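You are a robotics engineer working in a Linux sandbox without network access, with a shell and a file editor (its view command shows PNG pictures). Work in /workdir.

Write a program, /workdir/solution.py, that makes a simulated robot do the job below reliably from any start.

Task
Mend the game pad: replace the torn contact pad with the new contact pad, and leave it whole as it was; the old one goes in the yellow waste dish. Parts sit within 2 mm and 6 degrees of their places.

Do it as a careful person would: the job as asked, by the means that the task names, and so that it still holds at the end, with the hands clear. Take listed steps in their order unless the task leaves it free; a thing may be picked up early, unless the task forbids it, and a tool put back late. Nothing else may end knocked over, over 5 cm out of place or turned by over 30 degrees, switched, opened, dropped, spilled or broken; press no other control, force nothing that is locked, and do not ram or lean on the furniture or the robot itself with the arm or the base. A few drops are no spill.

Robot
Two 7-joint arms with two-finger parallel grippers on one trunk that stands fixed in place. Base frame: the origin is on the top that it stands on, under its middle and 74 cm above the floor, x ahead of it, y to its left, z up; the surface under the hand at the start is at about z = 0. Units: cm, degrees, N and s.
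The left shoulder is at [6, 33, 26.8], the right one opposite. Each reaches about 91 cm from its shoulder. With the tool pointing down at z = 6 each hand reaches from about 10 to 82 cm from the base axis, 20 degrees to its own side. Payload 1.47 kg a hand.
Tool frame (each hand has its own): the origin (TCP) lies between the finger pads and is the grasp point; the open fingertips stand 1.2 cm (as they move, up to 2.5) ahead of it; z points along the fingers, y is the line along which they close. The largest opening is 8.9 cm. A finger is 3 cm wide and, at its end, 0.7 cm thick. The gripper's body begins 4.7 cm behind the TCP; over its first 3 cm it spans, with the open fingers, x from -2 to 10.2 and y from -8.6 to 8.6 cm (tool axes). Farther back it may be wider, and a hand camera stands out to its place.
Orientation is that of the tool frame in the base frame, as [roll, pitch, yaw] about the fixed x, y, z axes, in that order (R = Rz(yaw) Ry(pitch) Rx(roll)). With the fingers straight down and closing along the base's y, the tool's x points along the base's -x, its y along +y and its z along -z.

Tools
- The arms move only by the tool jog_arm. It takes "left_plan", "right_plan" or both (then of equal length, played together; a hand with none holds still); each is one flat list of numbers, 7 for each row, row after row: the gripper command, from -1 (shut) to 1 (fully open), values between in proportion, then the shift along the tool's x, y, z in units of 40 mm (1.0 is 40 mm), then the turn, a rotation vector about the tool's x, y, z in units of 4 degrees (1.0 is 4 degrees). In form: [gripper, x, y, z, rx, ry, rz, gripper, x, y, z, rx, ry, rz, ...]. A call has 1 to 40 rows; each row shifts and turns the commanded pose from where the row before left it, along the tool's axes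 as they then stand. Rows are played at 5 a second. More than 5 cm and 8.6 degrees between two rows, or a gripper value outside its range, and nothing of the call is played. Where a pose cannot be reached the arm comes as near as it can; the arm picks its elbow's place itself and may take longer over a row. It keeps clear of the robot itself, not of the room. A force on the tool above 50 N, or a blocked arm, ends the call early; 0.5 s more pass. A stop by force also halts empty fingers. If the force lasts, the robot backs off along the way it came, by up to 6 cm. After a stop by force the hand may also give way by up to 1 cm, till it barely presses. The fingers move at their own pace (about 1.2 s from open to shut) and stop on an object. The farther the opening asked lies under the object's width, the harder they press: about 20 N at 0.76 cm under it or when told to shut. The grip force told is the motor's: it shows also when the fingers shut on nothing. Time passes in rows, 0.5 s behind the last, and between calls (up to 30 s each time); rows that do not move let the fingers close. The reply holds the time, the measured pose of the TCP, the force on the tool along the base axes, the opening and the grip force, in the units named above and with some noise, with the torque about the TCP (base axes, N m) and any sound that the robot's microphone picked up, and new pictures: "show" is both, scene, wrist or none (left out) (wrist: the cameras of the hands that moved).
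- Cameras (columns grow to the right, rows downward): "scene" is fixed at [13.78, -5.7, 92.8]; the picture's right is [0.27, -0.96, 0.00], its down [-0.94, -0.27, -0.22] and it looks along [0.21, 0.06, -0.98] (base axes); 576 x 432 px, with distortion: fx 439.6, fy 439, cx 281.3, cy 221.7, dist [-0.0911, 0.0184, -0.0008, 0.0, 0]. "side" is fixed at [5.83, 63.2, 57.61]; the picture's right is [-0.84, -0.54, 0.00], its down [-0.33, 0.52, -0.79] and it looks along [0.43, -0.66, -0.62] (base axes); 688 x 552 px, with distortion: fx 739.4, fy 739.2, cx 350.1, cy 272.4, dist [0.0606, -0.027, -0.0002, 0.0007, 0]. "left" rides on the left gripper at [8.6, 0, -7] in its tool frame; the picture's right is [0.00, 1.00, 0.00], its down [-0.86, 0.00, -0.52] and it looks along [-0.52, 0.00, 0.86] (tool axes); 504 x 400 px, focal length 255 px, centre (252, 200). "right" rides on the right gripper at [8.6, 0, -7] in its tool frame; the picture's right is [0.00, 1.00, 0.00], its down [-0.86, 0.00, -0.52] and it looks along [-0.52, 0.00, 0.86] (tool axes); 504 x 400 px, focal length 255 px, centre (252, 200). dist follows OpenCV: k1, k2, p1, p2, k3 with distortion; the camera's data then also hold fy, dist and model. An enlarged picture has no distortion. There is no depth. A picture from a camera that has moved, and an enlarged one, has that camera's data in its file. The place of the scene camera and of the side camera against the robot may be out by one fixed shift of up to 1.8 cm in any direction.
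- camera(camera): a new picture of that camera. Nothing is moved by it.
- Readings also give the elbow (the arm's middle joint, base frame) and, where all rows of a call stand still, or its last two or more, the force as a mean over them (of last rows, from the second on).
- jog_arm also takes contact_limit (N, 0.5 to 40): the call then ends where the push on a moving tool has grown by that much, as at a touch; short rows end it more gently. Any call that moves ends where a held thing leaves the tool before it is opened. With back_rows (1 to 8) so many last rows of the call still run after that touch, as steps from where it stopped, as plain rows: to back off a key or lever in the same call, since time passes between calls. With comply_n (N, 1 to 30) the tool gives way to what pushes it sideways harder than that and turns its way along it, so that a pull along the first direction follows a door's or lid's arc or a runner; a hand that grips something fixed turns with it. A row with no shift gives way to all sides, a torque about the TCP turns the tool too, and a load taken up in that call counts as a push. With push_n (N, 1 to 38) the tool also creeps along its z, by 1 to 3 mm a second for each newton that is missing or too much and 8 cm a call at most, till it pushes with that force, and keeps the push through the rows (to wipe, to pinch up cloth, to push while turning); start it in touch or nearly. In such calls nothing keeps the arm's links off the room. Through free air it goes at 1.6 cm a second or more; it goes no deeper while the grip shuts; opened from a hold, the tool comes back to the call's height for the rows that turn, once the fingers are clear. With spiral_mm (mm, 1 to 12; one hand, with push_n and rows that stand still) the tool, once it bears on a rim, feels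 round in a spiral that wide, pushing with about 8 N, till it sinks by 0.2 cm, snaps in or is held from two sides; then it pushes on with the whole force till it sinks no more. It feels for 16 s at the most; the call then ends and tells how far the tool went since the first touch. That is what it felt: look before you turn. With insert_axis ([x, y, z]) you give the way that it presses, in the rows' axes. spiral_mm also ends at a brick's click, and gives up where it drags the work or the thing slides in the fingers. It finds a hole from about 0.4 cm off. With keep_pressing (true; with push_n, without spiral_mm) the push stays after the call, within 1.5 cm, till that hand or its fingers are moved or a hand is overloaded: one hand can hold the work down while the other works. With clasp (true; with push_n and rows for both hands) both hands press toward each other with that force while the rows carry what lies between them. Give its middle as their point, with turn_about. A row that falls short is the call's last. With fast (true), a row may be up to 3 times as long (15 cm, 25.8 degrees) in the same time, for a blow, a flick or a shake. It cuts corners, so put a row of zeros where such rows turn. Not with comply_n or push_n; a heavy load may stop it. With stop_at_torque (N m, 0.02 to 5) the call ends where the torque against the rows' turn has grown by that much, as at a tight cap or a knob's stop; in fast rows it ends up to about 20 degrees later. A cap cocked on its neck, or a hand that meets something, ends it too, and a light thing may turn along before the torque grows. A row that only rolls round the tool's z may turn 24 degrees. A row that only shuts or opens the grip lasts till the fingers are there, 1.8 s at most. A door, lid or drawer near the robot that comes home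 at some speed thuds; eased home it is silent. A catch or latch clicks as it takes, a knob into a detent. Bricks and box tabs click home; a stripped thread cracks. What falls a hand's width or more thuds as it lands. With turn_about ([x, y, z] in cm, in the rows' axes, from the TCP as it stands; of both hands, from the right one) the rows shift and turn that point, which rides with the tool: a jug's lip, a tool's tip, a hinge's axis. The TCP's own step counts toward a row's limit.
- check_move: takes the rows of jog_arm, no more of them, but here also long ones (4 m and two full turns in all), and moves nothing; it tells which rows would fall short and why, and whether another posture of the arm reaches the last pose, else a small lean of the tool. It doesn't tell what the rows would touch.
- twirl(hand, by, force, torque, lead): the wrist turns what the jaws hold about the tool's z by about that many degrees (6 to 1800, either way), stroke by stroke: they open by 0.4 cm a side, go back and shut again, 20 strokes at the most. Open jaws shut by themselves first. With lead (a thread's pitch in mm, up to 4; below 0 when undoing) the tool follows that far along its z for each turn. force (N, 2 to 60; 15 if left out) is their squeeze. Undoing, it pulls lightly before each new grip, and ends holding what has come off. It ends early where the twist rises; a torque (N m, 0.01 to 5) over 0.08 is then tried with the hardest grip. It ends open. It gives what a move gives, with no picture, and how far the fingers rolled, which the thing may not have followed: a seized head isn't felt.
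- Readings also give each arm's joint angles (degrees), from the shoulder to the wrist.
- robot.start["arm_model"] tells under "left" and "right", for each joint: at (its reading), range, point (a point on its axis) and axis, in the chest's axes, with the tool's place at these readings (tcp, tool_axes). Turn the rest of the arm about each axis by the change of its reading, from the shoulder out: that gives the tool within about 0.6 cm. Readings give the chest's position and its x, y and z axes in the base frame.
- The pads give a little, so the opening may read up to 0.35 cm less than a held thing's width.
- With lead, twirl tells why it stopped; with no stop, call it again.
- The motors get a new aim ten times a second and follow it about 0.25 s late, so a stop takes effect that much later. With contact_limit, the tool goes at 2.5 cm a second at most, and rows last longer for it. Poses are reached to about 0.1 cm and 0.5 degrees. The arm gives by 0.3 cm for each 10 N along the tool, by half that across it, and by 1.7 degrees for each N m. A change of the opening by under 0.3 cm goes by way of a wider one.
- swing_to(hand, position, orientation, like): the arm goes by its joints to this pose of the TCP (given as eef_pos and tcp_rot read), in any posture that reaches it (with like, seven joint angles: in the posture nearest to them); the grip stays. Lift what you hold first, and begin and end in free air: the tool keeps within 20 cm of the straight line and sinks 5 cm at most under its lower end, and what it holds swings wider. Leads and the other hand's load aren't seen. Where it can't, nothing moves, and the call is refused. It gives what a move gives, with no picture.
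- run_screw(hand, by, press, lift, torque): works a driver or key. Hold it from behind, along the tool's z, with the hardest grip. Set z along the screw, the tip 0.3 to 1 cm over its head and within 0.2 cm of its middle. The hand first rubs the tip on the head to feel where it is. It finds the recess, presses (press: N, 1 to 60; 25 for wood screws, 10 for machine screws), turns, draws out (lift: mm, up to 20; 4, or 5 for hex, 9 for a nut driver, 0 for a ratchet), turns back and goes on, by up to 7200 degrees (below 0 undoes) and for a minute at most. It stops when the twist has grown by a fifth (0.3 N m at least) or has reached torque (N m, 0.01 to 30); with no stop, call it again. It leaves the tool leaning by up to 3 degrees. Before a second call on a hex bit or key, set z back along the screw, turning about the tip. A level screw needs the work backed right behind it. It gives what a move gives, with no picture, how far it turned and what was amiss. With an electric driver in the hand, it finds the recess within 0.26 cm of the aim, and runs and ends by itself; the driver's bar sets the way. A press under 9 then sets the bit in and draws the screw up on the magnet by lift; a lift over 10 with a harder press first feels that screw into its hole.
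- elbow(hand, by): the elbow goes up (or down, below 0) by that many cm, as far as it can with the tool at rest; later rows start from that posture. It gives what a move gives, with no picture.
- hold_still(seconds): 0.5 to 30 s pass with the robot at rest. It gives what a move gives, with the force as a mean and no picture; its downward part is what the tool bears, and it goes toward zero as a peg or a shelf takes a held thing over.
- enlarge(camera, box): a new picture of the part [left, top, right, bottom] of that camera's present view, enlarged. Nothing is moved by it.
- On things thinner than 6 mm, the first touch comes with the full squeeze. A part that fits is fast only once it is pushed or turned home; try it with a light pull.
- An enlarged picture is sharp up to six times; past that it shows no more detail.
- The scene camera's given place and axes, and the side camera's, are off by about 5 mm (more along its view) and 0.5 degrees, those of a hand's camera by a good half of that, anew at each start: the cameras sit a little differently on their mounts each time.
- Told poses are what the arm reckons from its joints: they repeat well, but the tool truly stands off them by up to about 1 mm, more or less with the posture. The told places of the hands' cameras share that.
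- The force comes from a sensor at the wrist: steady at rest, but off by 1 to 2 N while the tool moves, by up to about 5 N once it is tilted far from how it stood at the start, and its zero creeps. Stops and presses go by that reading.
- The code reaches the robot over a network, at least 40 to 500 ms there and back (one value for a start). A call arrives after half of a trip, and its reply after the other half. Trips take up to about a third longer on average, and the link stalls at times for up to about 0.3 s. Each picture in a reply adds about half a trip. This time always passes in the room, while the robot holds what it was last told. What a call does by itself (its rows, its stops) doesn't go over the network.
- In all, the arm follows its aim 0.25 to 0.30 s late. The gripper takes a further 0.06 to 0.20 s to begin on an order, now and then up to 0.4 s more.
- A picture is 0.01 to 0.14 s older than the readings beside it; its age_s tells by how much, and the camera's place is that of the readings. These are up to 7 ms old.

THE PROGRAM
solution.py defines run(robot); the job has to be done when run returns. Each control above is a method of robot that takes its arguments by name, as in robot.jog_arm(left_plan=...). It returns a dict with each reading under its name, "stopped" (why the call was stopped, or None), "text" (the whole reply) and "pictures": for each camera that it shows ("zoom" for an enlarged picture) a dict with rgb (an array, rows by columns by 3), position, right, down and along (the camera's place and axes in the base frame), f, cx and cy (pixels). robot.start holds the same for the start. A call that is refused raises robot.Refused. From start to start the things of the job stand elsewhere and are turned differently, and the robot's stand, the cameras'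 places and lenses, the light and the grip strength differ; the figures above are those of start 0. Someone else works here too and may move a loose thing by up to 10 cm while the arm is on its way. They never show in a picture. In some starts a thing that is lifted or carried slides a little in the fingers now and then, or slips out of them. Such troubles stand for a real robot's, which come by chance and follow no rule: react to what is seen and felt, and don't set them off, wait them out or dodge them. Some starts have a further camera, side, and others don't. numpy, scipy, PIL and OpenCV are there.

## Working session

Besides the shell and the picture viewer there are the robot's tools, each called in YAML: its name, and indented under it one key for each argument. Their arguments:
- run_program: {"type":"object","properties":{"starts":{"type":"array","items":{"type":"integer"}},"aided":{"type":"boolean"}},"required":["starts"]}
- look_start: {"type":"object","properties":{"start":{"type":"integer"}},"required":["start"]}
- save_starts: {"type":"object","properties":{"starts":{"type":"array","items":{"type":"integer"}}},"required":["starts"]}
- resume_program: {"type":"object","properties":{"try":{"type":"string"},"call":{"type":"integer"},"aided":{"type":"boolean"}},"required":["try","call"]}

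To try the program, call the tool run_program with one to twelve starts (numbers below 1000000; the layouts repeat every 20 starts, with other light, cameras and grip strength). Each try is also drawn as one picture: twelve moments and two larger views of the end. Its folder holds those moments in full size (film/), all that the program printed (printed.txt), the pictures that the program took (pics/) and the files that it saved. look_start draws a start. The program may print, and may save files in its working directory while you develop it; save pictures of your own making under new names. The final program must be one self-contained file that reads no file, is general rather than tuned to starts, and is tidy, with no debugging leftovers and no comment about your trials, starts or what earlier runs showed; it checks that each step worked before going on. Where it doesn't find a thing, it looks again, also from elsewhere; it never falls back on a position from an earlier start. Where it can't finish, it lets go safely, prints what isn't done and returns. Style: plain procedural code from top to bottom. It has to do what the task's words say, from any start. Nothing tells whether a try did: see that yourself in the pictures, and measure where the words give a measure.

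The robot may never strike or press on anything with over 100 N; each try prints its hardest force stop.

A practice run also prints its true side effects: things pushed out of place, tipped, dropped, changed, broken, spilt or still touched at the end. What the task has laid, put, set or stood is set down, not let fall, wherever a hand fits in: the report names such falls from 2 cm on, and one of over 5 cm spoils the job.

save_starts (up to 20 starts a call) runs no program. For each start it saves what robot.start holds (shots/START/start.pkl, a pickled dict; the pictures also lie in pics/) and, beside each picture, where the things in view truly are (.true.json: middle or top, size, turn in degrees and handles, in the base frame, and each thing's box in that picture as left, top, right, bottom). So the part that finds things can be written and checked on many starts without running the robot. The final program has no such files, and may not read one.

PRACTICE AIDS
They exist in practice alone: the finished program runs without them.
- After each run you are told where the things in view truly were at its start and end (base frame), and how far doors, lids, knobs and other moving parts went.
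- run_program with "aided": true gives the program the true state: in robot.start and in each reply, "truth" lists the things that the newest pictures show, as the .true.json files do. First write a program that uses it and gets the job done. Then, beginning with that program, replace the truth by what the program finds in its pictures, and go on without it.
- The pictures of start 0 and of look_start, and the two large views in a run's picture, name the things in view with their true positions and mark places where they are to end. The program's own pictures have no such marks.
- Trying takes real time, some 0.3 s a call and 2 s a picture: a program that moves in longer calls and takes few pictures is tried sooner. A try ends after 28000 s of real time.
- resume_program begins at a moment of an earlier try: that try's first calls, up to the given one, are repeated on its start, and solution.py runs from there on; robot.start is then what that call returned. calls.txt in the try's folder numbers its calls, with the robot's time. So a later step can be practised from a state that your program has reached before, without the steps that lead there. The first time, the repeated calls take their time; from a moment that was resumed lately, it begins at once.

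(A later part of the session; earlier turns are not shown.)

View /workdir/pics/sc0.png

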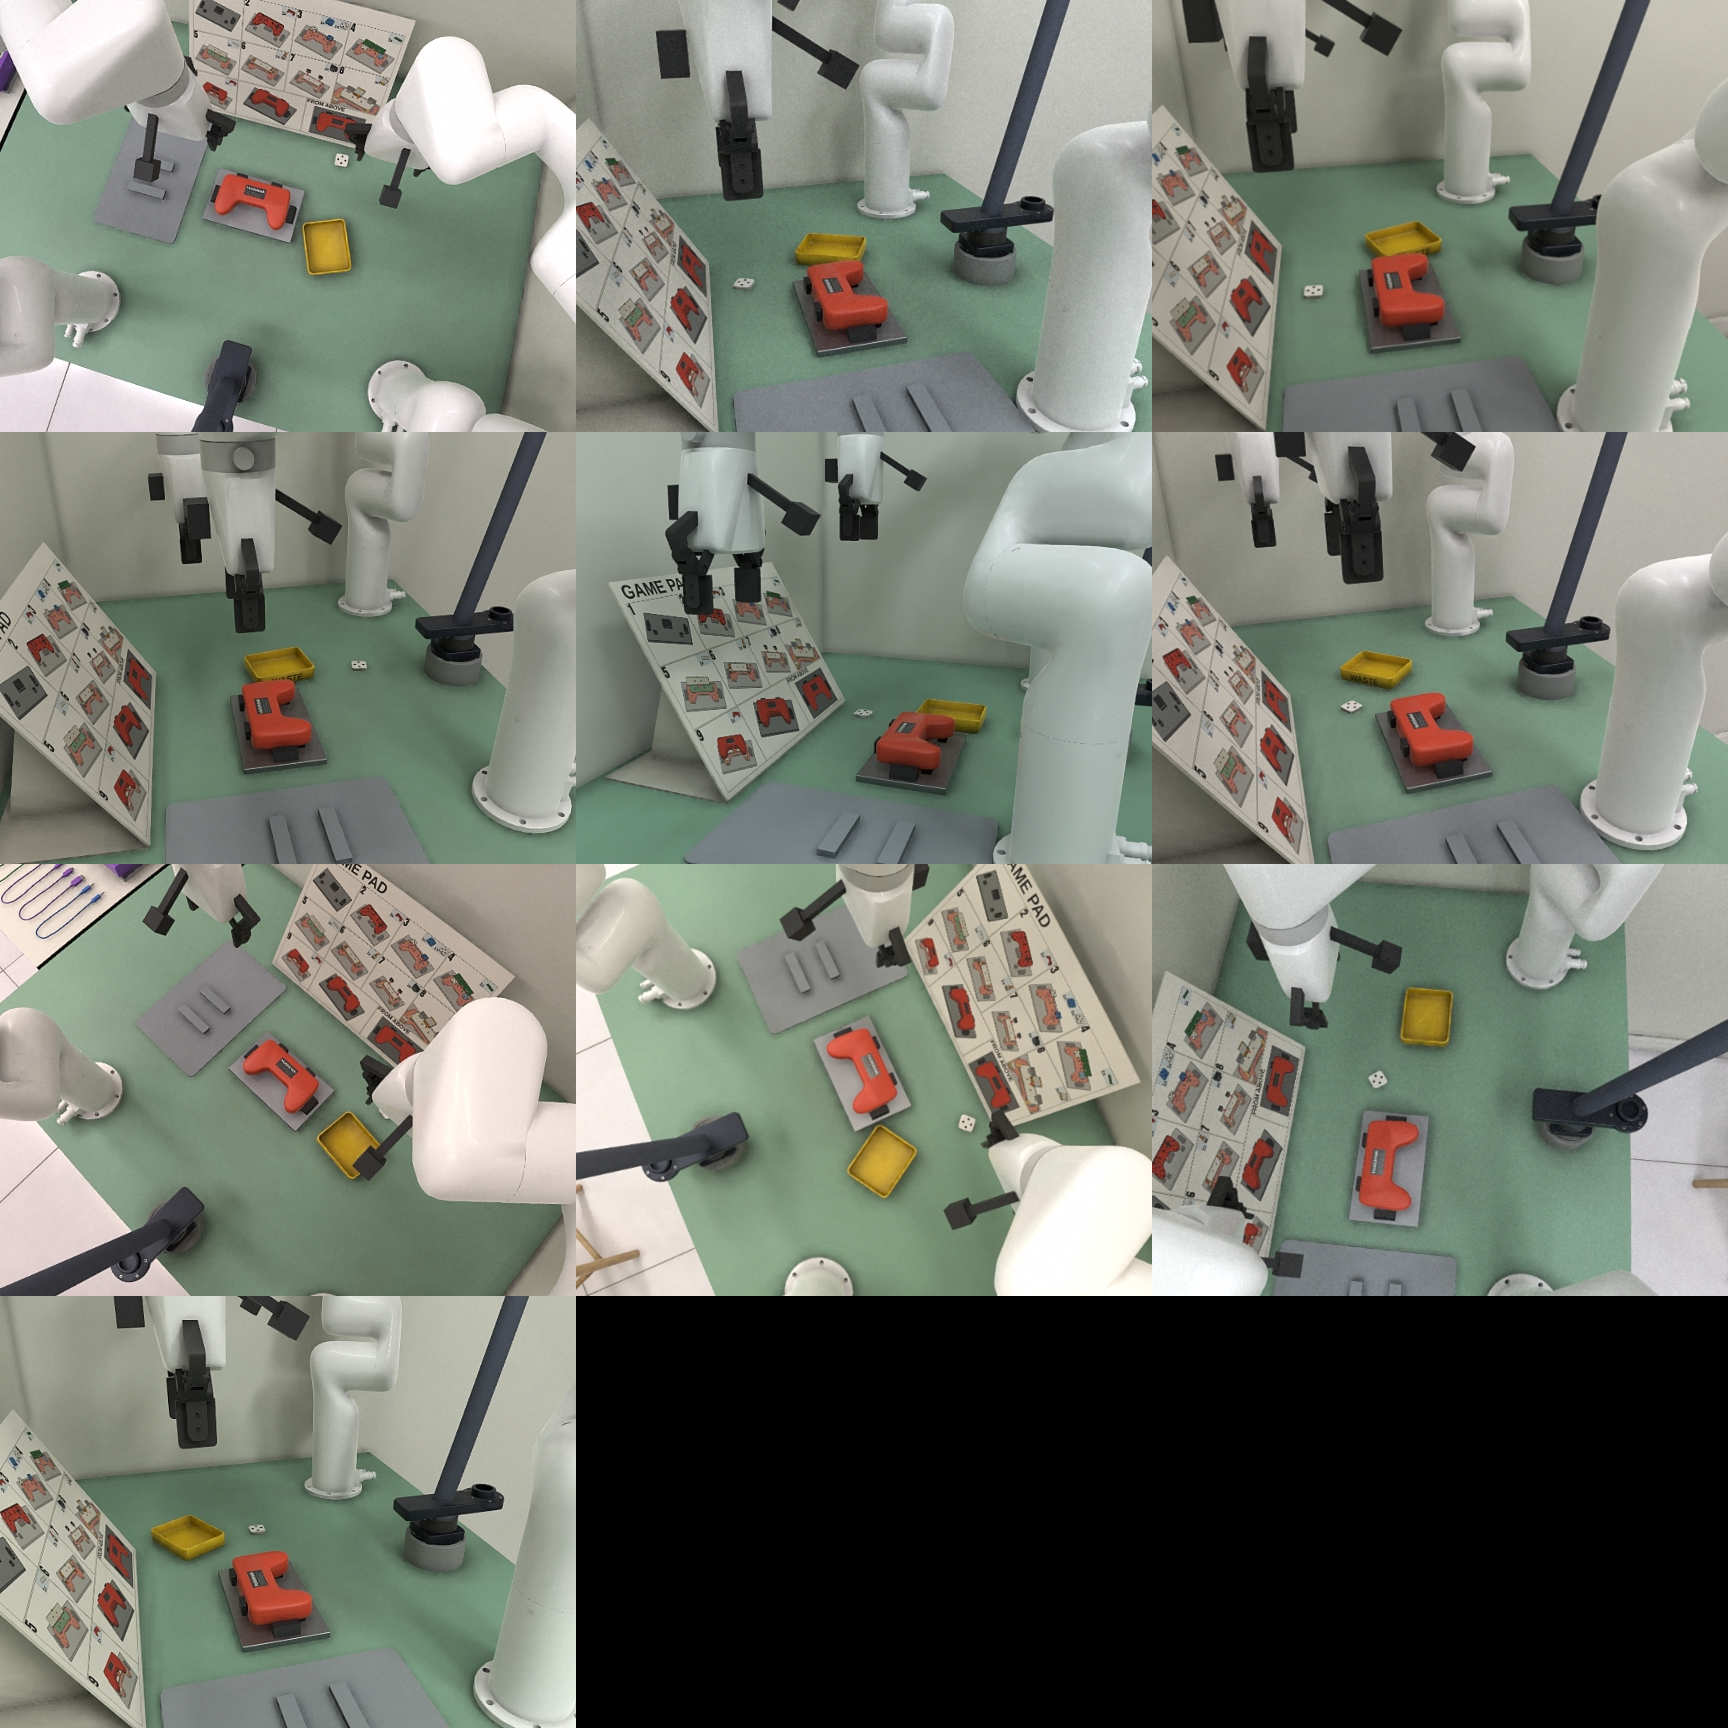

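View /workdir/pics/sc1.png

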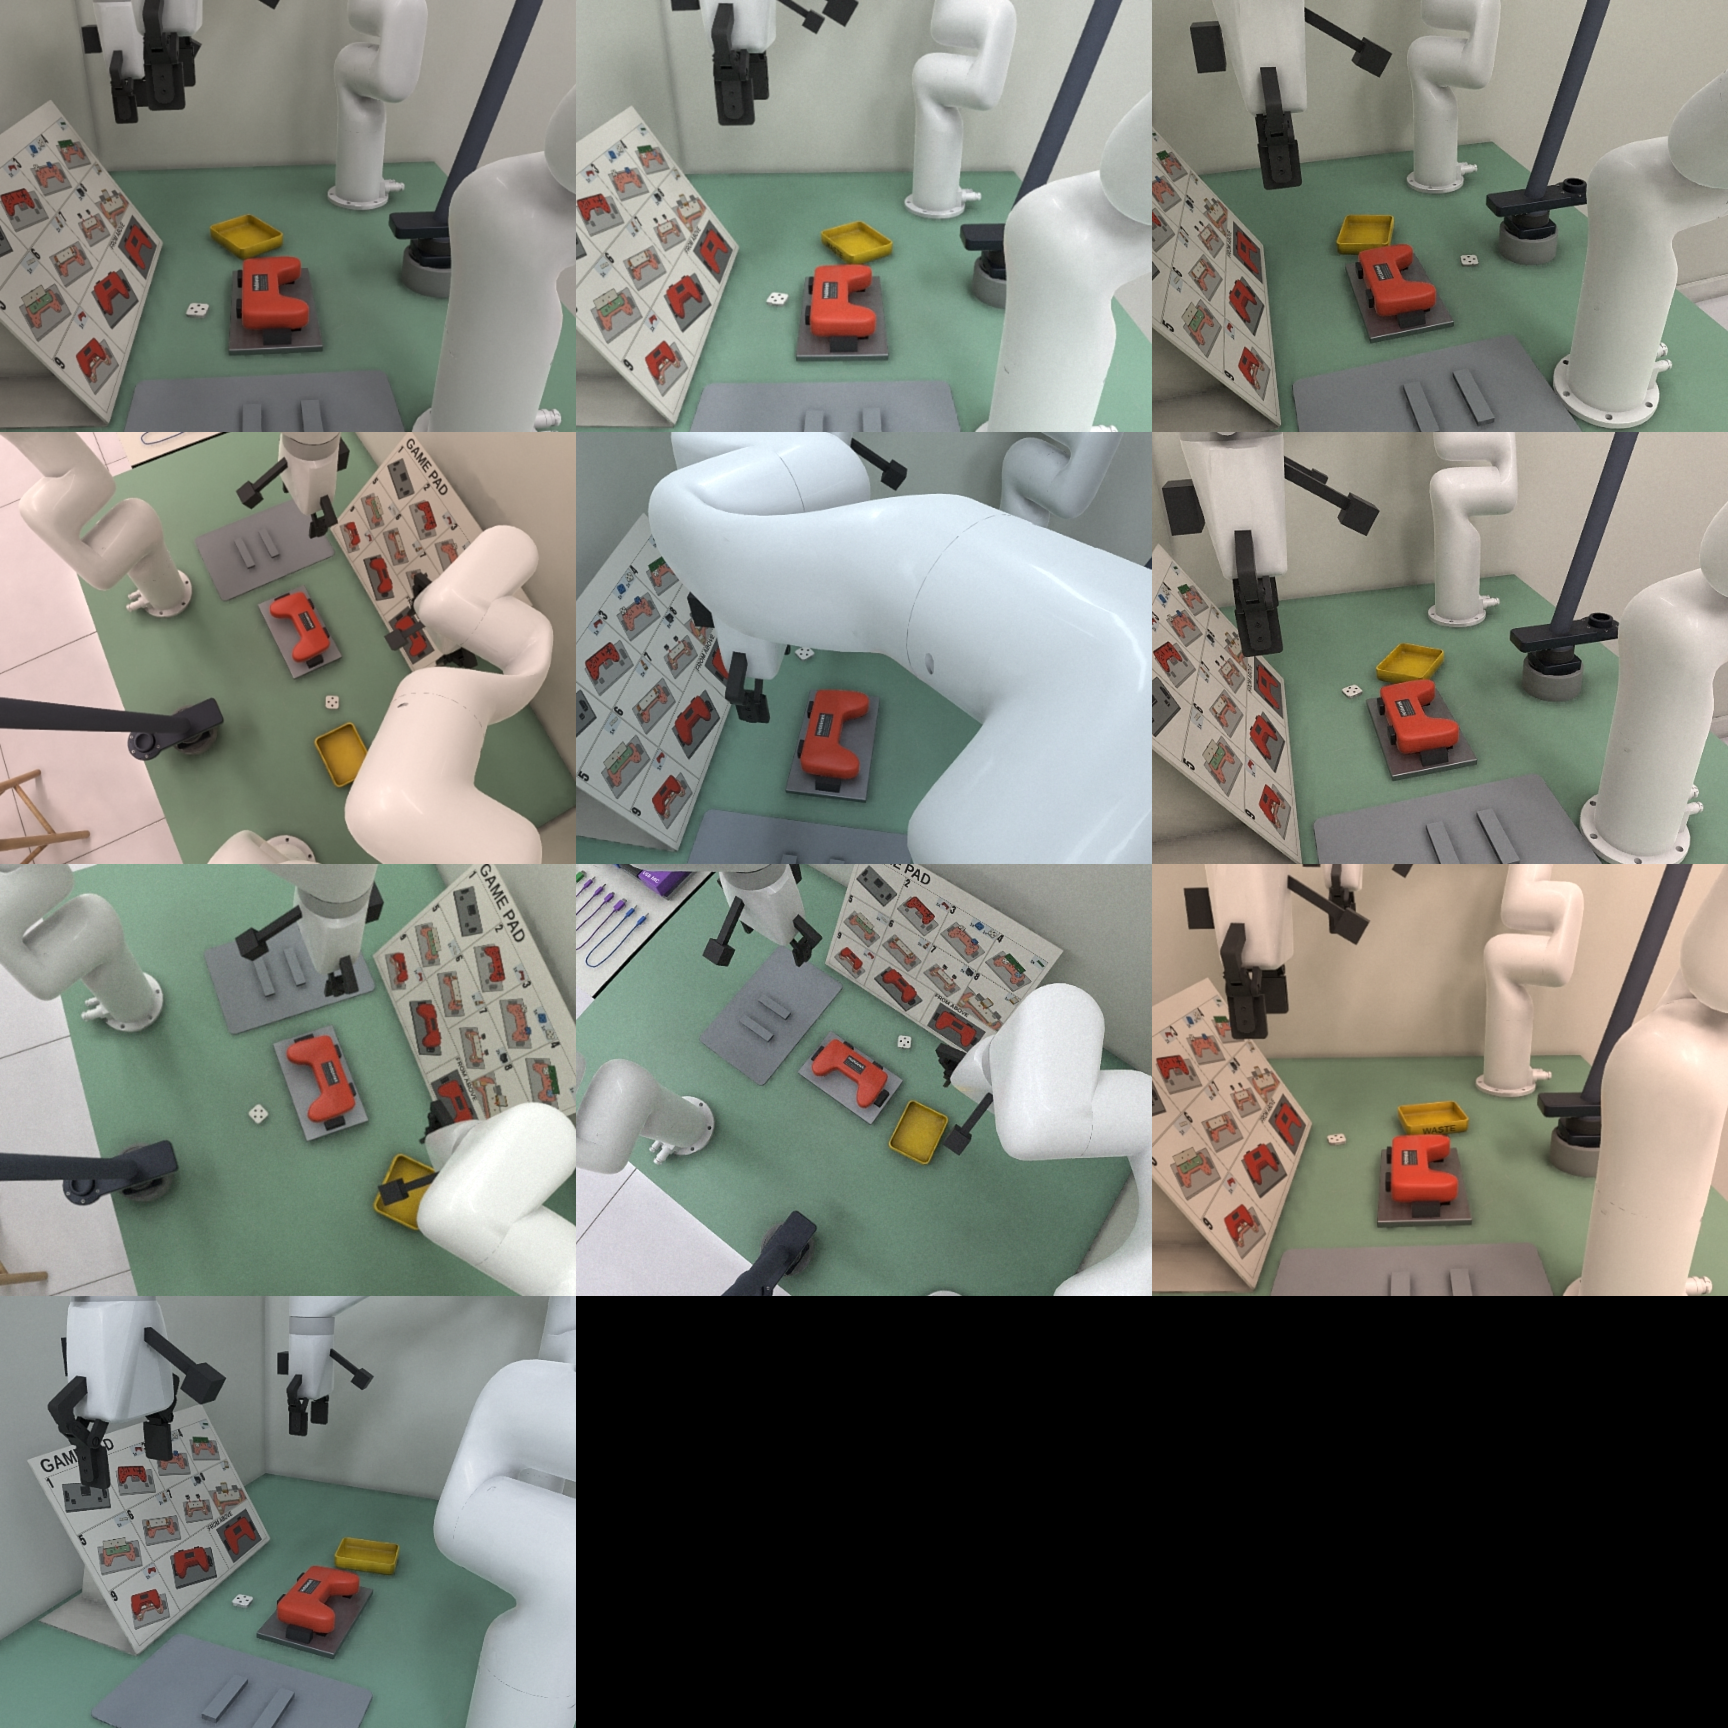

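```bash
mkdir -p /workdir/dev; cd /workdir; cat > dev/lib.py <<'E'
import numpy as np, cv2, pickle
from scipy.spatial.transform import Rotation as Rot

class S: pass
G = S()
def init(robot):
    G.robot = robot; G.last = robot.start; G.n = 0
    G.cmd = {h: pose(h) for h in ('left','right')}
    G.grip = {h: min(1,G.last[h+'_opening']/8.88*2-1) for h in ('left','right')}
def pose(h, r=None):
    r = r or G.last
    return np.array(r[h+'_eef_pos'], float), Rot.from_euler('xyz', r[h+'_tcp_rot'], degrees=True).as_matrix()
def down(yaw=0, pitch=0, roll=0):
    # fingers down, closing along base y when yaw = 0; pitch>0: fingers point forward (toward -tool x)
    return Rot.from_euler('z', yaw, degrees=True).as_matrix() @ Rot.from_euler('y', -pitch, degrees=True).as_matrix() @ Rot.from_euler('x', roll, degrees=True).as_matrix() @ np.diag([-1.,1,-1])
def gval(w): return float(np.clip(w/8.88*2-1,-1,1))
def rows_to(p0,R0,p1,R1,g,step=3.5,turn=7.5,n=None):
    rv = Rot.from_matrix(R0.T@R1).as_rotvec()
    n = n or int(max(1,np.ceil(np.linalg.norm(p1-p0)/step),np.ceil(np.degrees(np.linalg.norm(rv))/turn)))
    out=[]; R=R0
    for i in range(n):
        d = R.T@((p1-p0)/n)
        out.append([g]+list(d/4)+list(np.degrees(rv)/n/4))
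        R = R@Rot.from_rotvec(rv/n).as_matrix()
    return out
def brief(h):
    r=G.last
    snd=[l for l in r['text'].split('\n') if 'sound' in l.lower() or 'heard' in l.lower()]
    return f"t={r['time_s']} {h} p={r[h+'_eef_pos']} r={r[h+'_tcp_rot']} F={r[h+'_ft_force']} T={r[h+'_torque']} o={r[h+'_opening']} g={r[h+'_grasp_force']} stop={r['stopped']} {snd}"
def jog(h, rows, quiet=False, **kw):
    for i in range(0,len(rows),40):
        G.last = G.robot.jog_arm(**{h+'_plan':[float(x) for r in rows[i:i+40] for x in r]}, **kw)
        if not quiet: print(brief(h))
        if G.last['stopped']: break
    return G.last
def move(h,p=None,R=None,w=None,step=3.5,turn=7.5,hold=0,**kw):
    p0,R0=G.cmd[h]
    p = p0 if p is None else np.array(p,float); R = R0 if R is None else R
    if w is not None: G.grip[h]=gval(w)
    rows=rows_to(p0,R0,p,R,G.grip[h],step,turn)+[[G.grip[h],0,0,0,0,0,0]]*hold
    r=jog(h,rows,**kw)
    G.cmd[h]=(p,R) if not r['stopped'] and 'push_n' not in kw and 'comply_n' not in kw else pose(h)
    return r
def rel(h,d,**kw): return move(h,G.cmd[h][0]+np.array(d,float),**kw)
def grip(h,w,n=1,**kw):
    G.grip[h]=gval(w)
    return jog(h,[[G.grip[h],0,0,0,0,0,0]]*n,**kw)
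def keep(name,pic,r=None):
    cv2.imwrite(name+'.png',pic['rgb'][:,:,::-1])
    d=dict(pic); 
    d['reading']={k:v for k,v in (r or G.last).items() if k not in('pictures','arm_model')}
    pickle.dump(d,open(name+'.pkl','wb'))
def shot(cam,name):
    r=G.robot.camera(camera=cam); keep(name,r['pictures'][cam]); G.truth=r.get('truth'); return r['pictures'][cam]
def zoom(cam,box,name):
    r=G.robot.enlarge(camera=cam,box=[int(b) for b in box]); keep(name,r['pictures']['zoom']); G.truth=r.get('truth'); return r['pictures']['zoom']
def proj(pic,P):
    d=np.atleast_2d(P)-pic['position']
    x=d@pic['right']/(d@pic['along']); y=d@pic['down']/(d@pic['along'])
    if 'dist' in pic:
        k1,k2,p1,p2,k3=pic['dist']; r2=x*x+y*y; s=1+k1*r2+k2*r2**2+k3*r2**3
        x,y=x*s+2*p1*x*y+p2*(r2+2*x*x), y*s+p1*(r2+2*y*y)+2*p2*x*y
    return np.stack([pic['cx']+pic['f']*x,pic['cy']+pic.get('fy',pic['f'])*y],-1)
def handcam(h):
    p,R=pose(h)
    return dict(position=p+R@[8.6,0,-7],right=R@[0,1,0],down=R@[-.856,0,-.517],along=R@[-.517,0,.856],f=255.3,cx=252,cy=200)
def zoom_at(cam,P,size,name):
    c=handcam(cam) if cam in('left','right') else G.robot.start['pictures'].get(cam) or G.fixed[cam]
    u,v=proj(c,np.array(P,float))[0]
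    s=size/2*c['f']/((np.array(P)-c['position'])@c['along'])
    W,H={'left':(504,400),'right':(504,400),'scene':(576,432),'side':(688,552)}[cam]
    return zoom(cam,[max(0,u-s),max(0,v-s*.8),min(W,u+s),min(H,v+s*.8)],name)
def truth(t=None):
    for x in t or G.truth or G.last.get('truth') or []:
        print('   ',{k:v for k,v in x.items() if k!='box'})
E
cat > dev/e1.py <<'E'
def run(robot):
    init(robot)
    print(robot.start.get('truth'))
    zoom('side',[0,0,370,370],'a_side')
    zoom('side',[300,230,500,400],'a_side_pad')
    move('right',[35,-25,25])
    # camera facing the leaflet; hand turned so the picture is upright
    r=move('left',[42,6,27],down(0,22))
    print(r['text'])
    p=shot('left','b_full')
    move('left',[42,6,27],down(0,38))
    p=shot('left','c_full')
    for i,z in enumerate([20,12.5,4.5]):
        for j,y in enumerate([21.5,11,0.5,-10]):
            zoom_at('left',[54+z*19.3/26.5*0.9,y,z],13,f'leaf_{i}{j}')
E
cat > dev/mk.sh <<'E'
#!/bin/bash
cd /workdir; cat dev/lib.py "$@" > solution.py
E
chmod +x dev/mk.sh; dev/mk.sh dev/e1.py
```

```text
(no output)
```

run_program:
  starts: [0]
  aided: true

```text
start 0: the program ran to its end; ended at 13 s after 19 calls; force stops 0; side effects: none; picture: runs/002_start0/film.png
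truly, at the start (base frame, cm): new contact pad middle [50.4, -9.7, 0.3], turned -86.0 degrees; game pad front shell middle [35.2, 6.0, 2.9], turned -90.0 degrees; shoulder key middle [39.1, 9.8, 3.1], turned -90.0 degrees; shoulder key middle [39.1, 2.2, 3.1], turned -90.0 degrees; game pad rear shell middle [35.2, 6.0, 3.7], turned -90.0 degrees; yellow waste dish top [30.5, -11.3, 0.4], turned 22.0 degrees; waste dish middle [30.5, -11.3, 1.2], turned 22.0 degrees; game pad leaflet middle [63.6, 6.0, 13.3], turned -90.0 degrees; parts mat middle [37.2, 29.5, 0.6], turned -90.0 degrees
truly, at the end (base frame, cm): new contact pad middle [50.4, -9.7, 0.3], turned -86.0 degrees; game pad front shell middle [35.2, 6.0, 2.9], turned -90.0 degrees; shoulder key middle [39.1, 9.8, 3.1], turned -90.0 degrees; shoulder key middle [39.1, 2.2, 3.1], turned -90.0 degrees; game pad rear shell middle [35.2, 6.0, 3.7], turned -90.0 degrees; yellow waste dish top [30.5, -11.3, 0.4], turned 22.0 degrees; waste dish middle [30.5, -11.3, 1.2], turned 22.0 degrees; game pad leaflet middle [63.6, 6.0, 13.3], turned -90.0 degrees; parts mat middle [37.2, 29.5, 0.6], turned -90.0 degrees
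[{'name': 'new contact pad', 'centre': [50.4, -9.7, 0.3], 'size': [2.8, 2.8, 0.6], 'yaw': -86.0, 'tilt': 0, 'foot_top_z': [0.0, 0.6]}, {'name': 'game pad front shell', 'centre': [35.2, 6.0, 2.9], 'size': [15.0, 8.7, 2.4], 'yaw': -90.0, 'tilt': 0, 'foot_top_z': [1.8, 4.1]}, {'name': 'shoulder key', 'centre': [39.1, 9.8, 3.1], 'size': [2.4, 2.3, 1.8], 'yaw': -90.0, 'tilt': 0, 'foot_top_z': [2.2, 4.0]}, {'name': 'shoulder key', 'centre': [39.1, 2.2, 3.1], 'size': [2.4, 2.3, 1.8], 'yaw': -90.0, 'tilt': 0, 'foot_top_z': [2.2, 4.0]}, {'name': 'game pad rear shell', 'centre': [35.2, 6.0, 3.7], 'size': [15.0, 8.7, 2.1], 'yaw': -90.0, 'tilt': 0, 'foot_top_z': [2.6, 4.7]}, {'name': 'yellow waste dish', 'top': [30.5, -11.3, 0.4], 'size': [10.0, 8.0], 'yaw': 22.0}, {'name': 'waste dish', 'centre': [30.5, -11.3, 1.2], 'size': [11.0, 9.0, 2.4], 'yaw': 22.0, 'tilt': 0, 'foot_top_z': [0.0, 2.4]}, {'name': 'game pad leaflet', 'centre': [63.6, 6.0, 13.3], 'size': [42.0, 19.3, 26.5], 'yaw': -90.0, 'tilt': 0, 'foot_top_z': [0.0, 26.5]}, {'name': 'parts mat', 'centre': [37.2, 29.5, 0.6], 'size': [19.0, 30.0, 1.2], 'yaw': -90.0, 'tilt': 0, 'foot_top_z': [0.0, 1.2]}]
t=3.0 right p=[41.53, -18.11, 24.73] r=[-179.5, 0.3, -179.6] F=[0.1, 0.4, 0.2] T=[-0.05, 0.01, -0.01] o=8.88 g=0.0 stop=stopped in row 3 (right hand): the arm was blocked (forearm on something outside); the commanded pose is now the measured one []
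t=4.7 left p=[41.96, 5.95, 27.0] r=[180.0, 21.8, -179.8] F=[-0.2, -0.1, 0.2] T=[0.0, -0.02, 0.01] o=8.88 g=0.1 stop=None []
time_s: 4.7
left_eef_pos: [41.96, 5.95, 27.0]
left_tcp_rot: [180.0, 21.8, -179.8]
left_ft_force: [-0.2, -0.1, 0.2]
left_torque: [0.0, -0.02, 0.01]
left_opening: 8.88
left_grasp_force: 0.1
left_joint angles: [64.2, -17.6, -19.5, 132.2, -27.2, 51.6, -120.4]
left_elbow: [5.79, 37.49, 56.2]
right_eef_pos: [41.54, -18.11, 24.74]
right_tcp_rot: [-179.5, 0.4, -179.6]
right_ft_force: [-0.1, 0.1, 0.2]
right_torque: [-0.02, -0.02, -0.01]
right_opening: 8.88
right_grasp_force: 0.1
right_joint angles: [76.0, -25.6, -46.2, 130.4, -20.2, 69.2, -140.2]
right_elbow: [7.4, -43.0, 54.8]
left joints allow a turn about the tool's z of: [60.0, -310.0]
chest position: [-0.0, -0.01, 26.81]
chest axes: [[1.0, 0.0, 0.0], [0.0, 1.0, 0.0], [0.0, 0.0, 1.0]]
hardest press of base, trunk or arm so far: 42 N
stops so far: 1
t=6.6 left p=[41.91, 5.95, 26.99] r=[-179.7, 38.1, -179.7] F=[-0.2, 0.2, 0.1] T=[-0.02, -0.02, -0.01] o=8.88 g=0.1 stop=None []
```

```bash
cd /workdir; ls -R runs/002_start0 | head -120; cat runs/002_start0/calls.txt
```

```text
runs/002_start0:
a_side.pkl
a_side.png
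a_side_pad.pkl
a_side_pad.png
b_full.pkl
b_full.png
c_full.pkl
c_full.png
calls.txt
film
film.png
leaf_00.pkl
leaf_00.png
leaf_01.pkl
leaf_01.png
leaf_02.pkl
leaf_02.png
leaf_03.pkl
leaf_03.png
leaf_10.pkl
leaf_10.png
leaf_11.pkl
leaf_11.png
leaf_12.pkl
leaf_12.png
leaf_13.pkl
leaf_13.png
leaf_20.pkl
leaf_20.png
leaf_21.pkl
leaf_21.png
leaf_22.pkl
leaf_22.png
leaf_23.pkl
leaf_23.png
pics
printed.txt
solution.py

runs/002_start0/film:
00_0s.png
01_0s.png
02_7s.png
03_7s.png
04_7s.png
05_7s.png
06_12s.png
07_12s.png
08_12s.png
09_12s.png
10_13s.png
11_13s.png

runs/002_start0/pics:
000_left.json
000_left.png
000_right.json
000_right.png
000_scene.json
000_scene.png
000_side.json
000_side.png
001_zoom.json
001_zoom.png
002_zoom.json
002_zoom.png
005_left.json
005_left.png
008_left.json
008_left.png
009_zoom.json
009_zoom.png
010_zoom.json
010_zoom.png
011_zoom.json
011_zoom.png
012_zoom.json
012_zoom.png
013_zoom.json
013_zoom.png
014_zoom.json
014_zoom.png
015_zoom.json
015_zoom.png
016_zoom.json
016_zoom.png
017_zoom.json
017_zoom.png
018_zoom.json
018_zoom.png
020_zoom.json
020_zoom.png
021_zoom.json
021_zoom.png
1 0.2 s enlarge
2 0.8 s enlarge
3 3.0 s jog_arm
4 4.7 s jog_arm
5 5.0 s camera
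6 6.6 s jog_arm
7 7.0 s camera
8 7.5 s enlarge
9 8.0 s enlarge
10 8.5 s enlarge
11 9.0 s enlarge
12 9.5 s enlarge
13 9.9 s enlarge
14 10.4 s enlarge
15 10.9 s enlarge
16 11.4 s enlarge
17 11.9 s enlarge
18 12.5 s enlarge
19 12.9 s enlarge
```

View /workdir/runs/002_start0/film.png

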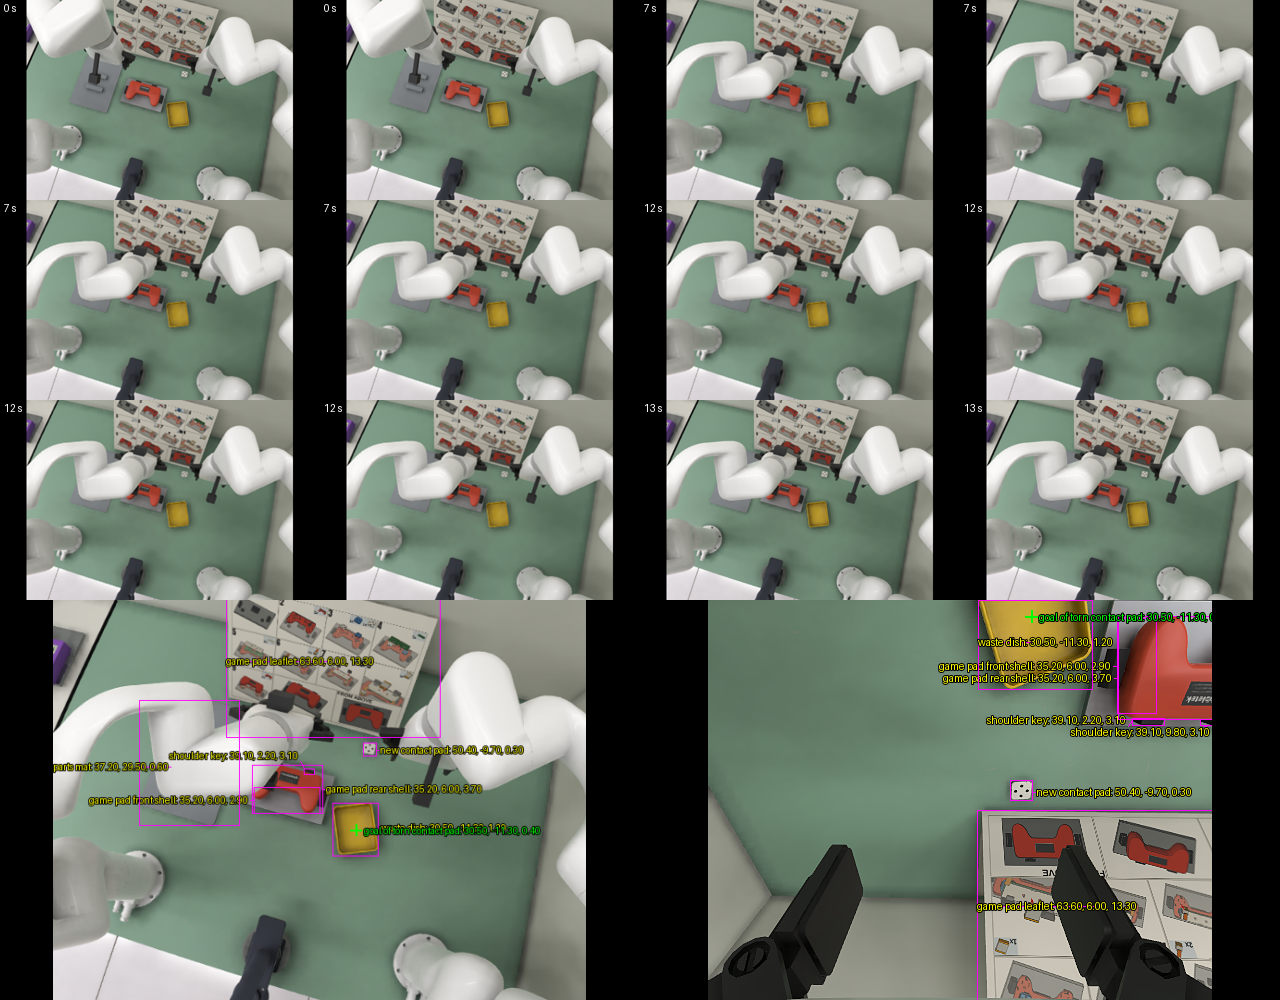

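View /workdir/runs/002_start0/a_side.png

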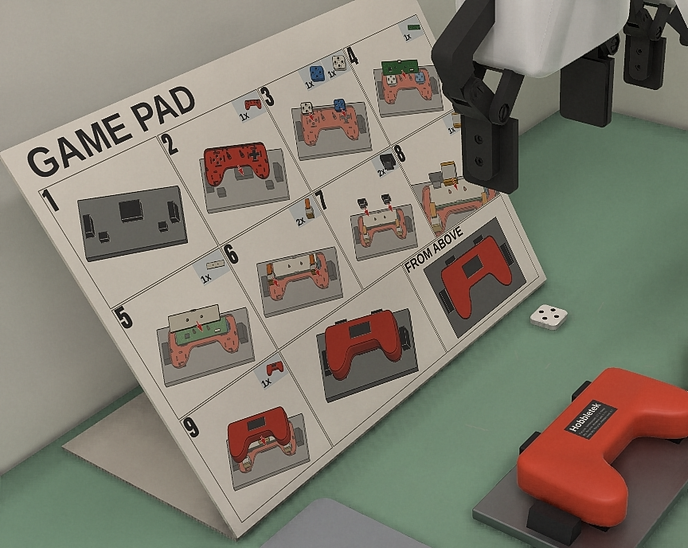

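```bash
cd /workdir; cat > dev/mont.py <<'E'
import sys,cv2,numpy as np
# mont.py out cols width [-r] files...
out,cols,w=sys.argv[1],int(sys.argv[2]),int(sys.argv[3]); fs=sys.argv[4:]
rot=fs[0]=='-r'
if rot: fs=fs[1:]
ims=[]
for f in fs:
    i=cv2.imread(f)
    if rot: i=i[::-1,::-1].copy()
    i=cv2.resize(i,(w,int(i.shape[0]*w/i.shape[1])),interpolation=cv2.INTER_AREA if w<i.shape[1] else cv2.INTER_CUBIC)
    cv2.putText(i,'/'.join(f.split('/')[-2:])[:-4],(3,14),0,0.45,(0,255,255),1); ims.append(i)
h=max(i.shape[0] for i in ims)
ims=[np.pad(i,((0,h-i.shape[0]),(0,0),(0,0))) for i in ims]
while len(ims)%cols: ims.append(ims[0]*0)
cv2.imwrite(out,np.vstack([np.hstack(ims[k:k+cols]) for k in range(0,len(ims),cols)]))
E
python3 -c "
import cv2,glob
for f in sorted(glob.glob('runs/002_start0/*.png')): print(f,cv2.imread(f).shape)"
python3 dev/mont.py pics/m.png 4 480 -r runs/002_start0/leaf_*.png
```

```text
runs/002_start0/a_side.png (548, 688, 3)
runs/002_start0/a_side_pad.png (548, 688, 3)
runs/002_start0/b_full.png (400, 504, 3)
runs/002_start0/c_full.png (400, 504, 3)
runs/002_start0/film.png (1000, 1280, 3)
runs/002_start0/leaf_00.png (400, 504, 3)
runs/002_start0/leaf_01.png (400, 504, 3)
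runs/002_start0/leaf_02.png (400, 504, 3)
runs/002_start0/leaf_03.png (400, 504, 3)
runs/002_start0/leaf_10.png (400, 504, 3)
runs/002_start0/leaf_11.png (400, 504, 3)
runs/002_start0/leaf_12.png (400, 504, 3)
runs/002_start0/leaf_13.png (400, 504, 3)
runs/002_start0/leaf_20.png (400, 504, 3)
runs/002_start0/leaf_21.png (400, 504, 3)
runs/002_start0/leaf_22.png (400, 504, 3)
runs/002_start0/leaf_23.png (400, 504, 3)
```

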